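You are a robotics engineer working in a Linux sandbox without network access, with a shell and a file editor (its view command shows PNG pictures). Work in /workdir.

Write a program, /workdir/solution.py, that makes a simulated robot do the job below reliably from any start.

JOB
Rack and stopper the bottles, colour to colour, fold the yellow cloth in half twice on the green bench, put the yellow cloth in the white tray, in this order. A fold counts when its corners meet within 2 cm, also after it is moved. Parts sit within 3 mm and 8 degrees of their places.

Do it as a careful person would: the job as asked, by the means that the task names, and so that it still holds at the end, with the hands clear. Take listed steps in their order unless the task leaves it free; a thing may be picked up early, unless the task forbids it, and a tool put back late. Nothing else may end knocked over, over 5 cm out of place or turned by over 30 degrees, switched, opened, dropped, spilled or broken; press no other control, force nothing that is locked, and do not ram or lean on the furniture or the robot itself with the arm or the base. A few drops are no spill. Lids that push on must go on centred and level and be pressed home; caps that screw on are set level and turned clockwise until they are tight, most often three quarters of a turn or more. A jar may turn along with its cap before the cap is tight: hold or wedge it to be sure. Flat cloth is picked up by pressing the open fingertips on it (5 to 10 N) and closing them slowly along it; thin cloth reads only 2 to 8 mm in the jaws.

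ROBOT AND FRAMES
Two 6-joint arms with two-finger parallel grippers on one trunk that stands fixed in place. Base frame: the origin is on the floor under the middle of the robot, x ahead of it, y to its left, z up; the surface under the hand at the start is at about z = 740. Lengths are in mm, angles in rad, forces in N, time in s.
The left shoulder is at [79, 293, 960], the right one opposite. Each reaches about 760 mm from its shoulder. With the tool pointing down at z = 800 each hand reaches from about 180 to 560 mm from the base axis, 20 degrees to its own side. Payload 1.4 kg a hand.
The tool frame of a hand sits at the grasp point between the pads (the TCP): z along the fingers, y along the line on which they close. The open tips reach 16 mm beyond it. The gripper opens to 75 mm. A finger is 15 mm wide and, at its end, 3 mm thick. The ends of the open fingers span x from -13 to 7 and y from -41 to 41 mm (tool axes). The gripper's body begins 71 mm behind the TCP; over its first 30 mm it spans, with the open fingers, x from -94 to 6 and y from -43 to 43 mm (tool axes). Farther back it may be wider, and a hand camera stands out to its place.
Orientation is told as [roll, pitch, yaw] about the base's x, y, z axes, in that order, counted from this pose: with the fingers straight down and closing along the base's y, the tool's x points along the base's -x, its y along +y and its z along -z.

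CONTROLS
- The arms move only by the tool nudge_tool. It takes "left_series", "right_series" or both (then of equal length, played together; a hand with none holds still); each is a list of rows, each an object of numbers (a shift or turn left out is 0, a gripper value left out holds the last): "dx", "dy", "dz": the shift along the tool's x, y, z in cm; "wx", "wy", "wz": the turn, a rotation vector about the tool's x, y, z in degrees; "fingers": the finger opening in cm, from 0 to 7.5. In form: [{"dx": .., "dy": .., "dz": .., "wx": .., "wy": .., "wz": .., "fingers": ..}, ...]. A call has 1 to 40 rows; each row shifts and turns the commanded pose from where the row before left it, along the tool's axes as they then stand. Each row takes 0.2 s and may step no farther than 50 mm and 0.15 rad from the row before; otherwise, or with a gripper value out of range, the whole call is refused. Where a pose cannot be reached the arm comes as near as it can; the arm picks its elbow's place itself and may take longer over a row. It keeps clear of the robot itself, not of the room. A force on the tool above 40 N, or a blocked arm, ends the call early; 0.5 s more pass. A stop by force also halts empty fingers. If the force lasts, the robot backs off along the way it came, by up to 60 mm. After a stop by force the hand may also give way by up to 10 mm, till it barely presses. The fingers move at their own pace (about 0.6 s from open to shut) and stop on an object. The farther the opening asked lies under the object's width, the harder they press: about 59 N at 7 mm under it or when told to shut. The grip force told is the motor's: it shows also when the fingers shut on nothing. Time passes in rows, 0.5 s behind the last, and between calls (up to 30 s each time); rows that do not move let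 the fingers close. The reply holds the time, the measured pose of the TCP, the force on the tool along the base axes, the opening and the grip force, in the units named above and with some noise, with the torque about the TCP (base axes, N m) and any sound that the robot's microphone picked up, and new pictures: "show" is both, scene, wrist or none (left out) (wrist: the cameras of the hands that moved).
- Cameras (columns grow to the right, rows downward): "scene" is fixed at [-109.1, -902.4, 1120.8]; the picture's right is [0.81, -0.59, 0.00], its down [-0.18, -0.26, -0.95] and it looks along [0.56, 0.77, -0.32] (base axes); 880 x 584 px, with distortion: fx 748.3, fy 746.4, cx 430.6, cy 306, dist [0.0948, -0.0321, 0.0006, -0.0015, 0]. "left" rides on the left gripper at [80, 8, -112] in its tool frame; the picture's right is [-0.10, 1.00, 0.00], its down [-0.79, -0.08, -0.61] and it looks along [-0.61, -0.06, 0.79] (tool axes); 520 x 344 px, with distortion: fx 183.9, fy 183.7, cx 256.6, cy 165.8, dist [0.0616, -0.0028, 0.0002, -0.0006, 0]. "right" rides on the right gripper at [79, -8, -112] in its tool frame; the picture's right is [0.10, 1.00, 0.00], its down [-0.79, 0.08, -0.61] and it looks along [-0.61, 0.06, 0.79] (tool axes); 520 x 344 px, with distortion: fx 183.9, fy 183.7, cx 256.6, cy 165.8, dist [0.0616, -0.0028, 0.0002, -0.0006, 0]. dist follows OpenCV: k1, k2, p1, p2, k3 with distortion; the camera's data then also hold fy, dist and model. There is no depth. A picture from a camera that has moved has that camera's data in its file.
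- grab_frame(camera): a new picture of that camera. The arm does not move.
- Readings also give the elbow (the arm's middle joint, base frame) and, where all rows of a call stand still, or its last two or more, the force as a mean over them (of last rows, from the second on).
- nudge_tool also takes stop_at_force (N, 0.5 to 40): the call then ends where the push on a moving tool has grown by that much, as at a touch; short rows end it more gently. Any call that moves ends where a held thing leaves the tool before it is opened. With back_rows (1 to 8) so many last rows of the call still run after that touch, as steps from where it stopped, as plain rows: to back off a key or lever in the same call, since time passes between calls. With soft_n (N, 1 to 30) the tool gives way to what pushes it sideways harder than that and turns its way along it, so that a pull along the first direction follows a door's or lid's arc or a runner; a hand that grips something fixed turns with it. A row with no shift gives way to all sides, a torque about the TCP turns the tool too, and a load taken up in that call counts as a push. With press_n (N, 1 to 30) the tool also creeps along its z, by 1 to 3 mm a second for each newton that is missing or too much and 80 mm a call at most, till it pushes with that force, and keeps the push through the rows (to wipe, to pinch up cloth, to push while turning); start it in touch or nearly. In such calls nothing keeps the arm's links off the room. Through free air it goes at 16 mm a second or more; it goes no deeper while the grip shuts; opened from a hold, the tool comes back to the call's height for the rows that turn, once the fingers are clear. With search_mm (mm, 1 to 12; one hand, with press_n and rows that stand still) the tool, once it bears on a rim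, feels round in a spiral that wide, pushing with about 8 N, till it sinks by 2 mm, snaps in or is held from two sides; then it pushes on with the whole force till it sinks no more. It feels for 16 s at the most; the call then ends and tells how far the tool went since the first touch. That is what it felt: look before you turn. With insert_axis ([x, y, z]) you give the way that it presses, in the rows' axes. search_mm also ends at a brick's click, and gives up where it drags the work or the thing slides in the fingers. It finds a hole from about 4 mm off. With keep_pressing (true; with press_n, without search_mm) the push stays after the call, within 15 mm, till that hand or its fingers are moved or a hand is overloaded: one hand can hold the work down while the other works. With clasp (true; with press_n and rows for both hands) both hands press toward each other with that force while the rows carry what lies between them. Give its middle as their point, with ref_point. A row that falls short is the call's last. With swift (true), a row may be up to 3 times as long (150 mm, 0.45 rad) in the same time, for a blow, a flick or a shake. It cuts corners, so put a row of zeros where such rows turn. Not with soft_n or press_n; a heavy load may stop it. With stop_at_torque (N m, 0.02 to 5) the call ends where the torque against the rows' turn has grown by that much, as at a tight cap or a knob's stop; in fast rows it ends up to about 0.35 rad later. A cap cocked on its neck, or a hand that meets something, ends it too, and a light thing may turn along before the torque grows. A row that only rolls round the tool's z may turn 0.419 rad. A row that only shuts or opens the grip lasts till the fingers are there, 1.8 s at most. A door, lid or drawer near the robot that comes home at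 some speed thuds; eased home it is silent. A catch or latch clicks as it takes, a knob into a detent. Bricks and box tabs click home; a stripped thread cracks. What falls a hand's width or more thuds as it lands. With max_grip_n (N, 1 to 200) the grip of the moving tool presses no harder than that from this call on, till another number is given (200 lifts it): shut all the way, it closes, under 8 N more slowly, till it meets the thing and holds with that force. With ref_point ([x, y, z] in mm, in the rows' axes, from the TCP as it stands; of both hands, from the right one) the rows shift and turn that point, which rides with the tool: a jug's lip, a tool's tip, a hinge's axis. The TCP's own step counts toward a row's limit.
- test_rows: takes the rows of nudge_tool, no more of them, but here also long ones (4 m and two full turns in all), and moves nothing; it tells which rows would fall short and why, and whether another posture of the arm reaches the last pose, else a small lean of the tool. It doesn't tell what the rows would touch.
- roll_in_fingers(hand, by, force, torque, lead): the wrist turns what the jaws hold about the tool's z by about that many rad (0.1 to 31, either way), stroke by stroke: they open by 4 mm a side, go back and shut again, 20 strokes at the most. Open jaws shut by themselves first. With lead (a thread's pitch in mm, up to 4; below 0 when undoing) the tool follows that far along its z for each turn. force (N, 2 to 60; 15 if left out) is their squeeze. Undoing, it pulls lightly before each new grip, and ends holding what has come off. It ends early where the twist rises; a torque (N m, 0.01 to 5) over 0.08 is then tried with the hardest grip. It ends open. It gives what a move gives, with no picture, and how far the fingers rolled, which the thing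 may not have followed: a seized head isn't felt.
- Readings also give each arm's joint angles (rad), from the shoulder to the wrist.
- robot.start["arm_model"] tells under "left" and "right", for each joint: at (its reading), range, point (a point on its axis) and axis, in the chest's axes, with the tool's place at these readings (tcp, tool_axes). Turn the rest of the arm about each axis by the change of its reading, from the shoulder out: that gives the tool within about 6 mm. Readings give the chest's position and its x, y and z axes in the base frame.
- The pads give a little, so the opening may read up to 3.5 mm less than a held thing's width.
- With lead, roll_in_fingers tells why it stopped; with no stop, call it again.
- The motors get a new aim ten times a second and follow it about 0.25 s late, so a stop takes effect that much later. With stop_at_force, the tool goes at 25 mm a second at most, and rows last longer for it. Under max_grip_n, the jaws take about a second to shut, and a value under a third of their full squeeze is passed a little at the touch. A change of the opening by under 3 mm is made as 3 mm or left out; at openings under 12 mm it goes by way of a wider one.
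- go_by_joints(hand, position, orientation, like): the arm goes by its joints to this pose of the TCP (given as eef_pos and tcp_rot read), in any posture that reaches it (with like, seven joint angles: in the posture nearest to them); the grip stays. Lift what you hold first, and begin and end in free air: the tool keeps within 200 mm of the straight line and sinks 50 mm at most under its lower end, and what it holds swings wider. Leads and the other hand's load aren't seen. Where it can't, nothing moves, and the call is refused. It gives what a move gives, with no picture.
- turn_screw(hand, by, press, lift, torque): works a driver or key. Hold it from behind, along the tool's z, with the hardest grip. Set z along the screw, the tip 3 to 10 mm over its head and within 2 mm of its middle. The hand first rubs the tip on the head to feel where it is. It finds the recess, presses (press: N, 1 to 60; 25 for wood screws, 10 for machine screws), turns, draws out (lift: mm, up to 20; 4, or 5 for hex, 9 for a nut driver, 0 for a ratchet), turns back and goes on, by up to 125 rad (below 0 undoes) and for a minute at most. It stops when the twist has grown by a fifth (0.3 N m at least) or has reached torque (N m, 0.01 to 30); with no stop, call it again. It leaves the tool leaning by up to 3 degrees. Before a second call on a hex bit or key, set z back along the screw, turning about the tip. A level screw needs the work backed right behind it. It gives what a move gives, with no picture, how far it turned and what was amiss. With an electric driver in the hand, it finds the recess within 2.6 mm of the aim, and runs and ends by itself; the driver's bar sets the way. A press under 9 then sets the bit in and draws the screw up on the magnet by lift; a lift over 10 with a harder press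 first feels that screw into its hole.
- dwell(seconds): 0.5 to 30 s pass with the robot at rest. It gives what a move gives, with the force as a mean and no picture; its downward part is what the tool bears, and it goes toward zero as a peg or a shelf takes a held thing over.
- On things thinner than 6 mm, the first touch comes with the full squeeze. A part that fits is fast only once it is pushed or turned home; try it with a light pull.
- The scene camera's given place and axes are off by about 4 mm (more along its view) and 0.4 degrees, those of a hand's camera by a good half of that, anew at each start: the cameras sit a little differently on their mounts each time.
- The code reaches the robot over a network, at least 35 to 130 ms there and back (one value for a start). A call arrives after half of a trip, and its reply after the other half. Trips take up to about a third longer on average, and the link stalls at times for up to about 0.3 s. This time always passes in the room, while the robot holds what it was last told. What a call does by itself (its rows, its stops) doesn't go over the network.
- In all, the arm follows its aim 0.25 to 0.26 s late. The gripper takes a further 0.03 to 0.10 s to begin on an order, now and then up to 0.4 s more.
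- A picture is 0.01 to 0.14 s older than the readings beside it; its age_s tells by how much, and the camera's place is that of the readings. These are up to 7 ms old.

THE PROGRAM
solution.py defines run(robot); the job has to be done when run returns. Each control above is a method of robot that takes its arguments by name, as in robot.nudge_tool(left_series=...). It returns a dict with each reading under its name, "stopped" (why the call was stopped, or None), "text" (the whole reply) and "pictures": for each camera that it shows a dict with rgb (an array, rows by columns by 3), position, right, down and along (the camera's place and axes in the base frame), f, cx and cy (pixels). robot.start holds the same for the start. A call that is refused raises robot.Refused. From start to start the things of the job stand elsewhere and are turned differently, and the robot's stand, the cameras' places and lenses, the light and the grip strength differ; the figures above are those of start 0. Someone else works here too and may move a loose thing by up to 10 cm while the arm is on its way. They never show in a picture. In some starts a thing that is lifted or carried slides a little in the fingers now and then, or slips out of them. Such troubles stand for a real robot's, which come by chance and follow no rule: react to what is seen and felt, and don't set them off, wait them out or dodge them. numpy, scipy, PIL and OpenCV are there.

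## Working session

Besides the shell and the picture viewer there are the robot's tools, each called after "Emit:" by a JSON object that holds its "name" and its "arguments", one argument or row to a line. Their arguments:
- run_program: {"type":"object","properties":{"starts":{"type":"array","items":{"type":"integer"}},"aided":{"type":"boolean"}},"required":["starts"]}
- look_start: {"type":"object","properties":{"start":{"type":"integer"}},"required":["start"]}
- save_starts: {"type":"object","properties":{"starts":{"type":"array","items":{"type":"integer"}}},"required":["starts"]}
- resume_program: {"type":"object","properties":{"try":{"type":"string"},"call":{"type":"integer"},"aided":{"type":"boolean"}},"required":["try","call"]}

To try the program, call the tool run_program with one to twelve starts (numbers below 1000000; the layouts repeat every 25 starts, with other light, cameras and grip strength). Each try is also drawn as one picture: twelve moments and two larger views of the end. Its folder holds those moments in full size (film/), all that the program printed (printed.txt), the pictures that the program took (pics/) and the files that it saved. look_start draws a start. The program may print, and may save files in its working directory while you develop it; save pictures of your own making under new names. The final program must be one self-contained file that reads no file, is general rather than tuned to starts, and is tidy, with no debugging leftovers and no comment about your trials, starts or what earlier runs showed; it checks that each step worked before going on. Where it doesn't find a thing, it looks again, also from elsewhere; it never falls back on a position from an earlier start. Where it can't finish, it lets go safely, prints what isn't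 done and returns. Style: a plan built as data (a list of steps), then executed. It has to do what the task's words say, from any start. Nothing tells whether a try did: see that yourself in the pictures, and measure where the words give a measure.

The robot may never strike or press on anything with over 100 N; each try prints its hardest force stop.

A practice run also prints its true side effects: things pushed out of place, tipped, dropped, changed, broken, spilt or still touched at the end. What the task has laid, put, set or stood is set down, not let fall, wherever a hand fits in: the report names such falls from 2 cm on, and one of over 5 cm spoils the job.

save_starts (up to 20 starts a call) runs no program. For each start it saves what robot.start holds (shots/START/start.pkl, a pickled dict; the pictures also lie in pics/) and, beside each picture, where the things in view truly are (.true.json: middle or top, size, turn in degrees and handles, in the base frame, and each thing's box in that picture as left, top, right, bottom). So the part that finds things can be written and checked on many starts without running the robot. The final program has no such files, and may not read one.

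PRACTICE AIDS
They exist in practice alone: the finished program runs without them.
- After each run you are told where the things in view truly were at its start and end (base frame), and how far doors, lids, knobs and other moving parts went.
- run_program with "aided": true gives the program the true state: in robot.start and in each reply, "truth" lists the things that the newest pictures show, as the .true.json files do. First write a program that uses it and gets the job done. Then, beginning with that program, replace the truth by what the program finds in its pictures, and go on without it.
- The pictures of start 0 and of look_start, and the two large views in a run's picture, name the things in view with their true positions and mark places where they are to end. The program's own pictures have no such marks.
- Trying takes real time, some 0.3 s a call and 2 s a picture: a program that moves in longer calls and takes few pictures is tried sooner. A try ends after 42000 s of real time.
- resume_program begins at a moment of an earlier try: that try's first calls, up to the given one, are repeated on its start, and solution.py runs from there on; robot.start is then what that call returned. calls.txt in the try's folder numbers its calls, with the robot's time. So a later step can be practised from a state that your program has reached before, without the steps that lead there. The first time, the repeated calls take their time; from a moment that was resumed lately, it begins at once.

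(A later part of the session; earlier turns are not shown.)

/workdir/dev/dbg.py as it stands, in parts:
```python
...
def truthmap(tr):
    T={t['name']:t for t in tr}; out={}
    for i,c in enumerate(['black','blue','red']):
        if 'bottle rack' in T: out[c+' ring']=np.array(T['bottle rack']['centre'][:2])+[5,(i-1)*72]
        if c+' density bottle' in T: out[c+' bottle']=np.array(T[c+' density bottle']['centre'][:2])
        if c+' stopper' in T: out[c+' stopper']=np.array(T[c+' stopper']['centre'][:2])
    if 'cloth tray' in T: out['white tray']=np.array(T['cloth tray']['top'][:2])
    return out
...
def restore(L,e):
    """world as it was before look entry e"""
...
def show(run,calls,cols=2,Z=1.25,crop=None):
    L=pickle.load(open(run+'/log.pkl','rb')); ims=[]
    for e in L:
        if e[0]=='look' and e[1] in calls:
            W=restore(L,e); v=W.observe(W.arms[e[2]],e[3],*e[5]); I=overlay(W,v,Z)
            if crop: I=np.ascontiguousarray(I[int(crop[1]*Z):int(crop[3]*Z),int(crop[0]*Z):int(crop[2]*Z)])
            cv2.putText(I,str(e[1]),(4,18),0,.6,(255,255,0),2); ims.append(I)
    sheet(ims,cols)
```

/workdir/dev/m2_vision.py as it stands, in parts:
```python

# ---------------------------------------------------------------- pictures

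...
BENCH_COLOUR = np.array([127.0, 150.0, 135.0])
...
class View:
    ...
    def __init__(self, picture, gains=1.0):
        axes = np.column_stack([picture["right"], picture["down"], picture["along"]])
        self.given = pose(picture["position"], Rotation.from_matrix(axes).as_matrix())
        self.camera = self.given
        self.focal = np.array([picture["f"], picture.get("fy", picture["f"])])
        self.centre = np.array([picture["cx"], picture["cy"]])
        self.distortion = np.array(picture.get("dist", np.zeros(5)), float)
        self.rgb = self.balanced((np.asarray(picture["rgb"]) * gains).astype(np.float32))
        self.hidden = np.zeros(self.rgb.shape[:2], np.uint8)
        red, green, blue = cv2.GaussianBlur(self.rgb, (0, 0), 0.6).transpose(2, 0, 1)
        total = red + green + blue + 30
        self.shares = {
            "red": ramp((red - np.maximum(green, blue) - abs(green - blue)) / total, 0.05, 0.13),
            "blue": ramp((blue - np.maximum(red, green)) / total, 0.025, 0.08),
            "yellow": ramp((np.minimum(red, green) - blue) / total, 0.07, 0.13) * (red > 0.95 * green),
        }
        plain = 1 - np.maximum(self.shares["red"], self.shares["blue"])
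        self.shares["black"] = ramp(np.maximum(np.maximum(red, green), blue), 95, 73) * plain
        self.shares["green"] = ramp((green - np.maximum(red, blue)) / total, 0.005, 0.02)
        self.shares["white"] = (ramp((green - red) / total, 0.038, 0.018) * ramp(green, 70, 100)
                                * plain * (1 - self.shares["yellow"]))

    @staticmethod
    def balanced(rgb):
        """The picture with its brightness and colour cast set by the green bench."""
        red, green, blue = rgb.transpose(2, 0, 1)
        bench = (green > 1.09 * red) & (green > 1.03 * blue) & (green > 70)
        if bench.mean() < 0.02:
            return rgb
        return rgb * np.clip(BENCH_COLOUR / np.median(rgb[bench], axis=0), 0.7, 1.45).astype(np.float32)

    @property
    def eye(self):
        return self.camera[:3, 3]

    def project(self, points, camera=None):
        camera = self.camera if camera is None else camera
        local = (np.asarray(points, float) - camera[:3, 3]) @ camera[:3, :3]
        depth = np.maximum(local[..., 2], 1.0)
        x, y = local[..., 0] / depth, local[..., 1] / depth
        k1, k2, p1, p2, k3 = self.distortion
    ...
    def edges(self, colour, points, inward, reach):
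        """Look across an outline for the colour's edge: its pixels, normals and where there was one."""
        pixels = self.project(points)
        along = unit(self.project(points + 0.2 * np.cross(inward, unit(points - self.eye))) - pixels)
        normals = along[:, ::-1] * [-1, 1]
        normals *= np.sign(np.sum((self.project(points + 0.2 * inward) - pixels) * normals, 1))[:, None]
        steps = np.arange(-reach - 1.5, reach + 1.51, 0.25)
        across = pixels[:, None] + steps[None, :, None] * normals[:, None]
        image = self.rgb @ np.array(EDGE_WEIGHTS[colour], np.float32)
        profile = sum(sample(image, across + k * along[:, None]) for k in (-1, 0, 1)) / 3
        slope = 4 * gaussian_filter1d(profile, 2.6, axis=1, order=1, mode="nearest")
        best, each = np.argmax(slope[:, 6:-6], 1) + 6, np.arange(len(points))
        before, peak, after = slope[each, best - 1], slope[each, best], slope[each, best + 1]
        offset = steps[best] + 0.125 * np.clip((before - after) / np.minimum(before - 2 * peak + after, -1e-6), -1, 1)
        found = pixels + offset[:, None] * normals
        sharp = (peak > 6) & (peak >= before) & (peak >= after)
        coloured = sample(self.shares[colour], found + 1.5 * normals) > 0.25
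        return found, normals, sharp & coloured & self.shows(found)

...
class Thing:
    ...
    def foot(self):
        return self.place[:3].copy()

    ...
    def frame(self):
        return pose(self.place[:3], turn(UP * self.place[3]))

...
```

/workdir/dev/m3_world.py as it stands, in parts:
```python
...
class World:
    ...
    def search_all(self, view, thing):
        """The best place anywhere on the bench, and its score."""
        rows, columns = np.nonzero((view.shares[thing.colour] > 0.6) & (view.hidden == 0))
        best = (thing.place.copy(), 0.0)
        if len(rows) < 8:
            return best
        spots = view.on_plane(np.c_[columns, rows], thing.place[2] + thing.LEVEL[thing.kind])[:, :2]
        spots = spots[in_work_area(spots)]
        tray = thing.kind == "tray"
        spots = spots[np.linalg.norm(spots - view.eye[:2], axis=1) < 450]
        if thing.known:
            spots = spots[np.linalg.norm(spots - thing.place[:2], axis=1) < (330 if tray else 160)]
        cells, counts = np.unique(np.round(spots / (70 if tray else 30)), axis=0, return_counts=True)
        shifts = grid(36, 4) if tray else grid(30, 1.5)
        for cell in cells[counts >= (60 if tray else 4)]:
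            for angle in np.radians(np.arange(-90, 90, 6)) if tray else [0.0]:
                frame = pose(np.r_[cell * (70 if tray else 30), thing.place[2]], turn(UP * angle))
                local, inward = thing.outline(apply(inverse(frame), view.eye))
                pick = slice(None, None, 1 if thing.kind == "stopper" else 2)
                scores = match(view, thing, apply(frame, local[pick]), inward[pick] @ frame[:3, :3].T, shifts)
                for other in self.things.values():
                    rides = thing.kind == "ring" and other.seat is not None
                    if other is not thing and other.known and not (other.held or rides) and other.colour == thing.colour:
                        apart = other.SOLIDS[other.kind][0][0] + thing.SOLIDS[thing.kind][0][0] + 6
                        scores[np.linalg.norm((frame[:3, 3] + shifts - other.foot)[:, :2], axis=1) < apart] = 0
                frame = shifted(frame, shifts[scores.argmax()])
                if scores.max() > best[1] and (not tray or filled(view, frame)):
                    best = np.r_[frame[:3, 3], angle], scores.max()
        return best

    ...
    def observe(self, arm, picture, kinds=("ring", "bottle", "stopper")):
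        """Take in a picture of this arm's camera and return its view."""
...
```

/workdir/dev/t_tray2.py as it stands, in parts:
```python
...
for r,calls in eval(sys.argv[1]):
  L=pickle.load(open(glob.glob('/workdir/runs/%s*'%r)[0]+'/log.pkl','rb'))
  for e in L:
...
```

View /workdir/pics/a.png

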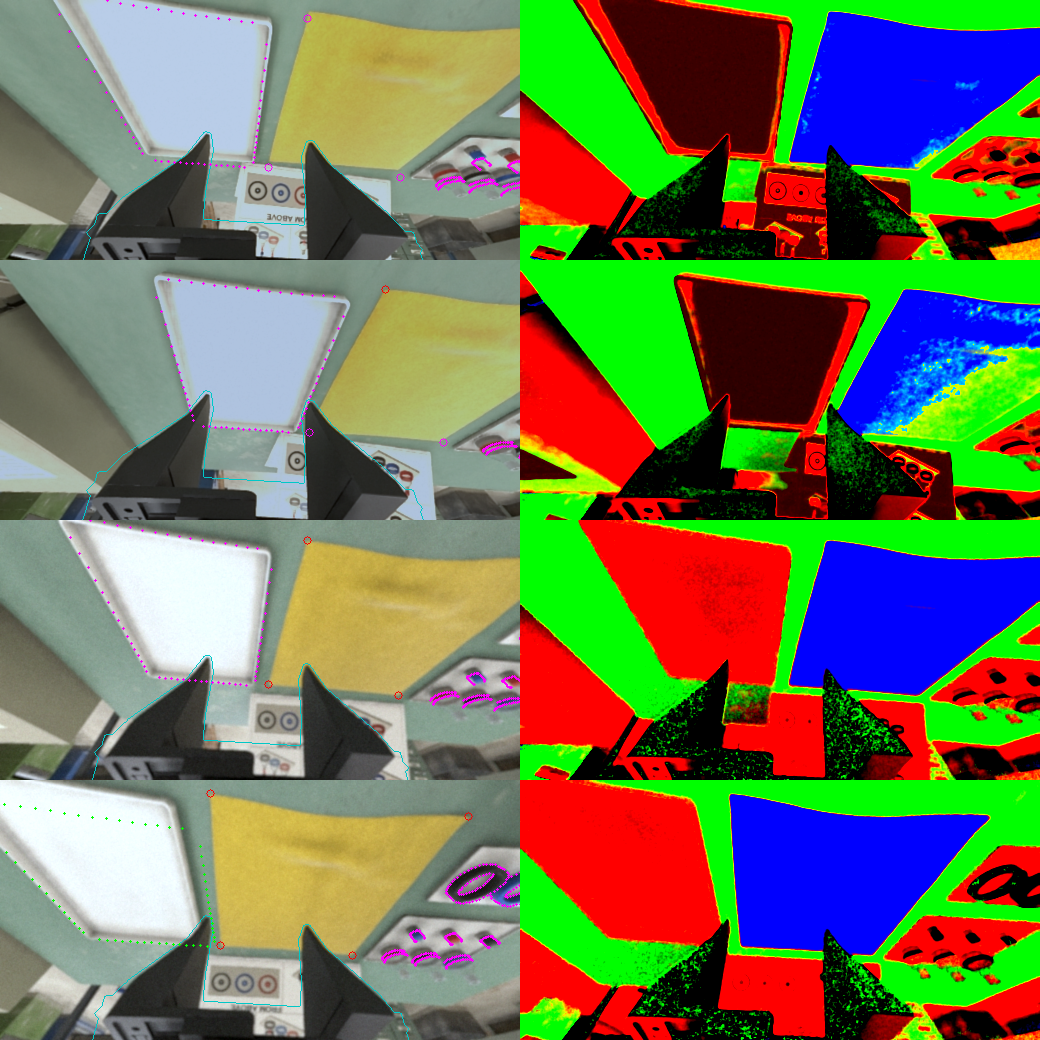

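```bash
cd /workdir/dev; python3 - <<'E'
def sub(f,a,b):
    s=open(f).read(); assert s.count(a)==1,(f,a,s.count(a)); open(f,'w').write(s.replace(a,b))
f='m2_vision.py'
sub(f,'self.balanced((np.asarray(picture["rgb"]) * gains).astype(np.float32))','self.balanced(np.asarray(picture["rgb"]), gains)')
s=open(f).read(); a=s.index('    def balanced(rgb):'); b=s.index('    @property\n    def eye')
s=s[:a]+'''    def balanced(rgb, gains):
        """The picture with its brightness and colour cast set by the green bench; what is overexposed stays white."""
        red, green, blue = (rgb * gains).transpose(2, 0, 1)
        bench = (green > 1.09 * red) & (green > 1.03 * blue) & (green > 70)
        if bench.mean() > 0.02:
            gains = np.clip(BENCH_COLOUR / np.median(rgb[bench], axis=0), 0.7 * gains, 1.45 * gains)
        return np.minimum(rgb * gains, 250 * np.min(gains)).astype(np.float32)

'''+s[b:]; open(f,'w').write(s)
sub(f,'sharp = (peak > 6) &','sharp = (peak > (3.5 if colour == "white" else 6)) &')
sub('m3_world.py','inward[pick] @ frame[:3, :3].T, shifts)\n','inward[pick] @ frame[:3, :3].T, shifts,\n                               0.9 if tray else 0.6)\n')
E
cat > t_tray3.py <<'E'
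from dbg import *
from multiprocessing import Pool
def one(d):
    L=pickle.load(open(d+'/log.pkl','rb')); 
    if 'pictures' not in L[0][2]: return ''
    T=truthmap(L[0][2]['truth'])['white tray']; looks=[e for e in L if e[0]=='look' and e[2]=='right' and e[4]['arms']['right']['width']>70][:7]
    W=restore(L,looks[0]); arm=W.arms['right']; t=W['white tray']; o=[]; found=False; last=None
    for e in looks:
        a=e[4]['arms']['right']
        if last is not None and np.linalg.norm(a['read'][:3,3]-last)<8: continue
        last=a['read'][:3,3]; arm.q,arm.read,arm.width=a['q'],a['read'],a['width']
        if not found:
            t.known=False; W.observe(arm,e[3],['corner']); W.observe(arm,e[3],['tray']); found=t.seen
        else: W.observe(arm,e[3],['tray','corner'])
        o.append('%s%s'%('X' if t.seen else '.', str((t.foot[:2]-T).round().astype(int).tolist()).replace(' ','')+('%.0f'%np.degrees(t.place[3]) if abs(t.place[3])>.04 else '') if t.known else ''))
    return '%s y%d '%(d.split('/')[-1].replace('_start','/'),T[1])+' '.join(o)
if __name__=='__main__':
    ds=[d for r in sys.argv[1:] for d in sorted(glob.glob('/workdir/runs/%s*'%r))]
    with Pool(2) as p:
        for s in p.map(one,ds): print(s)
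E
export OMP_NUM_THREADS=1 OPENBLAS_NUM_THREADS=1; time python3 t_tray3.py 129 124 121 113 111
```

```text
129/150 y-490 X[-2,-2] X[-10,2] X[-10,0] X[-9,1]
129/151 y-340 X[-5,0] X[-4,-2] X[-5,-1] X[-5,0]
129/152 y-390 X[-3,1] X[-3,0] X[-3,1] X[-3,2]
129/153 y-440 X[-8,-2] X[-4,-3] X[-3,-2] X[-4,-1]
129/155 y-290 X[-4,-1] X[-4,-2] X[-5,-2] X[-4,-1]
129/156 y-340 X[-7,-1] X[-5,-2] X[-6,-1] X[-5,-1]
129/157 y-290 X[-5,-3] X[-4,-3] X[-4,-1] X[-4,0]
129/158 y-440 X[-6,1] X[-5,1] X[-3,2] X[-4,2]
129/160 y-390 X[-8,0] X[-7,-1] X[-6,0] X[-7,1]
129/162 y-390 X[-7,-1] X[-5,-1] X[-5,0] X[-6,1]
129/163 y-390 X[-8,0] X[-7,0] X[-5,0] X[-6,1]
129/164 y-490 X[4,-5] X[2,-5] X[2,-5] X[1,-3] X[2,-3]
124/128 y-440 X[-9,-1] X[-6,-2] X[-5,-1] X[-6,-1]
124/129 y-390 X[-3,-3] X[-2,-4] X[-3,-2] X[-2,-3]
124/130 y-290 X[-4,0] X[-2,-1] X[-4,0] X[-3,1]
124/131 y-340 X[-7,-2] X[-6,-2] X[-6,-1] X[-6,-1]
124/132 y-290 X[-6,-4] X[-4,-4] X[-5,-2] X[-3,-2]
124/133 y-440 X[-5,0] X[-4,-1] X[-2,0] X[-2,0]
124/134 y-340 X[-7,-1] X[-5,-1] X[-6,0] X[-5,0]
124/135 y-390 X[-6,-1] X[-6,-3] X[-6,-3] X[-5,-3]
124/136 y-390 X[-3,-1] X[-3,-1] X[-4,0] X[-3,2]
124/137 y-390 X[-7,-1] X[-6,-2] X[-5,-1] X[-5,0]
124/138 y-390 X[-7,1] X[-5,0] X[-4,1] X[-4,1]
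124/139 y-490 X[2,-4] X[-1,-5] X[-1,-2] X[0,-3]
121/100 y-490 X[-6,-2] X[-6,-3] X[-4,-2] X[-3,-1]
121/101 y-340 X[-5,-2] X[-5,-3] X[-6,-2] X[-6,0]
121/102 y-390 X[-2,0] X[-2,-1] X[-2,0] X[-2,0]
121/103 y-440 X[-9,-1] X[-7,-2] X[-5,-1] X[-6,0]
121/104 y-390 X[-3,-2] X[-3,-3] X[-3,-2] X[-2,-1]
121/105 y-290 X[-3,-3] X[-3,-3] X[-4,-2] X[-2,-2]
121/106 y-340 X[-7,-1] X[-2,-2] X[-3,-1] X[-3,0]
121/107 y-290 X[-7,-2] X[-4,-2] X[-5,0] X[-4,0]
121/108 y-440 X[-4,-2] X[-3,-3] X[-2,-1] X[-2,-1]
121/109 y-340 X[-7,-1] X[-4,-2] X[-4,-1] X[-4,0]
121/110 y-390 X[-6,0] X[-5,1] X[-4,0] X[-4,-1]
121/111 y-390 X[-3,1] X[-1,-2] X[-1,-2] X[-2,-1]
113/75 y-490 X[-8,-1] X[-7,-1] X[-5,0] X[-5,0]
113/76 y-340 X[-6,-1] X[-5,-1] X[-6,-1] X[-6,0]
113/77 y-390 X[-3,0] X[-3,-1] X[-3,0] X[-3,1]
113/78 y-440 X[-4,-1] X[-6,-2] X[-4,-1] X[-4,0]
113/79 y-390 X[-5,0] X[-4,-1] X[-4,0] X[-4,0]
113/80 y-290 X[-3,-1] X[-4,-1] X[-5,-1] X[-3,-1]
113/81 y-340 X[-8,0] X[-6,0] X[-7,0] X[-6,1]
113/82 y-290 X[-6,-2] X[-6,-1] X[-6,-1] X[-5,-1]
113/83 y-440 X[-4,0] X[-5,-1] X[-3,0] X[-3,0]
113/84 y-340 X[-8,-3] X[-6,-3] X[-7,-2] X[-6,-2]
113/85 y-390 X[-6,-1] X[-5,-1] X[-4,-1] X[-5,0]
113/86 y-390 X[-1,-1] X[-2,-1] X[-2,0] X[-2,1]
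111/50 y-490 X[-7,0] X[-7,-1] X[-5,0] X[-5,1]
111/51 y-340 X[-5,-1] X[-5,-2] X[-6,-2] X[-5,-1]
111/52 y-390 X[-3,1] X[-3,0] X[-3,0] X[-3,1]
111/53 y-440 X[-3,1] X[-4,1] X[-2,1] X[-3,2]
111/54 y-390 X[-4,-1] X[-4,-1] X[-3,-1] X[-3,-2]
111/55 y-290 X[-3,-2] X[-4,-2] X[-5,-2] X[-4,-1]
111/56 y-340 X[-7,-1] X[-6,-1] X[-7,-1] X[-6,-1]
111/57 y-290 X[-7,-1] X[-5,-2] X[-6,0] X[-5,0]
111/58 y-440 X[-5,0] X[-4,-1] X[-3,0] X[-3,0]
111/59 y-340 X[-7,-2] X[-5,-1] X[-5,-1] X[-4,-1]
111/60 y-390 X[-7,1] X[-6,0] X[-6,1] X[-6,2]
111/61 y-390 X[-3,-1] X[-3,-2] X[-4,0] X[-3,0]
real	1m30.507s
user	2m46.193s
sys	0m2.177s
```

```bash
cd /workdir/dev; ls; cat build.sh; cat s.sh
```

```text
build.sh
c.sh
c1.py
c2.py
c3.py
c4.py
c5.py
cal1.py
cal2.py
cal3.py
cal4.py
cal5.py
cal6.py
dbg.py
e1.py
e10.py
e11.py
e12.py
e13.py
e14.py
e2.py
e3.py
e4.py
e5.py
e5b.py
e6.py
e6b.py
e7.py
e8.py
e9.py
ed.py
f1.py
f2.py
g.sh
g1.py
g10.py
g11.py
g12.py
g13.py
g14.py
g15.py
g16.py
g17.py
g18.py
g19.py
g2.py
g3.py
g4.py
g5.py
g6.py
g7.py
g8.py
g9.py
h.sh
hooks.py
kin0.py
l2.sh
last.sh
log0.py
m.sh
m1_base.py
m2_vision.py
m3_world.py
m4_motion.py
m5_bottles.py
m6_cloth.py
m7_plan.py
old
p.sh
par.py
plot.py
poses5.pkl
pre.py
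qc5.pkl
r.sh
raw.py
s.sh
sc.py
sh.py
sheet.py
sv.py
t_a.py
t_b.py
t_c.py
t_f.py
t_f2.py
t_ik.py
t_j.py
t_k.py
t_l.py
t_m.py
t_p.py
t_q.py
t_r.py
t_r2.py
t_reach.py
t_s.py
t_tray.py
t_tray2.py
t_tray3.py
t_w.py
t_wb.py
t_wb2.py
t_wb3.py
t_x.py
two.py
v.py
v.sh
v3.py
v3.sh
v4.py
v5.py
vis0.py
w.py
way.py
x_cloth.py
#!/bin/bash
# build.sh final | build.sh "tail files" [run call]
cd /workdir/dev
if [ "$1" = final ]; then cat m[0-9]_*.py > ../solution.py
else (cat m[0-9]_*.py | sed 's/^def run(robot):/def main(robot):/'; cat hooks.py $1) > ../solution.py; fi
if [ -n "$2" ]; then python3 - $2 $3 >> ../solution.py <<'P'
import sys,pickle,glob,zlib,base64
d=glob.glob('/workdir/runs/%s*'%sys.argv[1])[0]; s=dict(pickle.load(open(d+'/log.pkl','rb'))[0][2]); p=s.pop('pictures',None)
if p:
    from dbg import colour_gains; s['gains']={k:colour_gains(p[k]).tolist() for k in ('left','right')}
s.setdefault('gains',dict(left=[1,1,1],right=[1,1,1]))
print('SNAPSHOT = %r'%base64.b64encode(zlib.compress(pickle.dumps((pickle.load(open(d+'/frozen.pkl','rb'))[int(sys.argv[2])],s)))).decode())
P
fi
python3 -m py_compile ../solution.py && wc -l ../solution.py; date
#!/bin/bash
# short summary of runs
for r in "$@"; do for d in /workdir/runs/${r}*; do echo "-- $(basename $d) landings $(grep -c 'RESULT miss' $d/printed.txt) descents $(grep -c 'RESULT sunk' $d/printed.txt) out $(grep 'released.*stopper' $d/printed.txt | sed -E 's/.*(True|False) \[[^]]* ([0-9.]+) *\].*/\2/' | tr '\n' ' ') $(grep 'real time' $d/printed.txt)"
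grep -E "^Trying|Error|^Not done|FAILED|MOVED|RESULT (${G:-half|pinch 2|quarter|scoop|end})" $d/printed.txt | sed 's/RESULT //; s/np.float64//g; s/\([0-9]\.[0-9]\)[0-9]*/\1/g; s/  */ /g' | cut -c1-${W:-150} | head -${N:-22}; done; done
```

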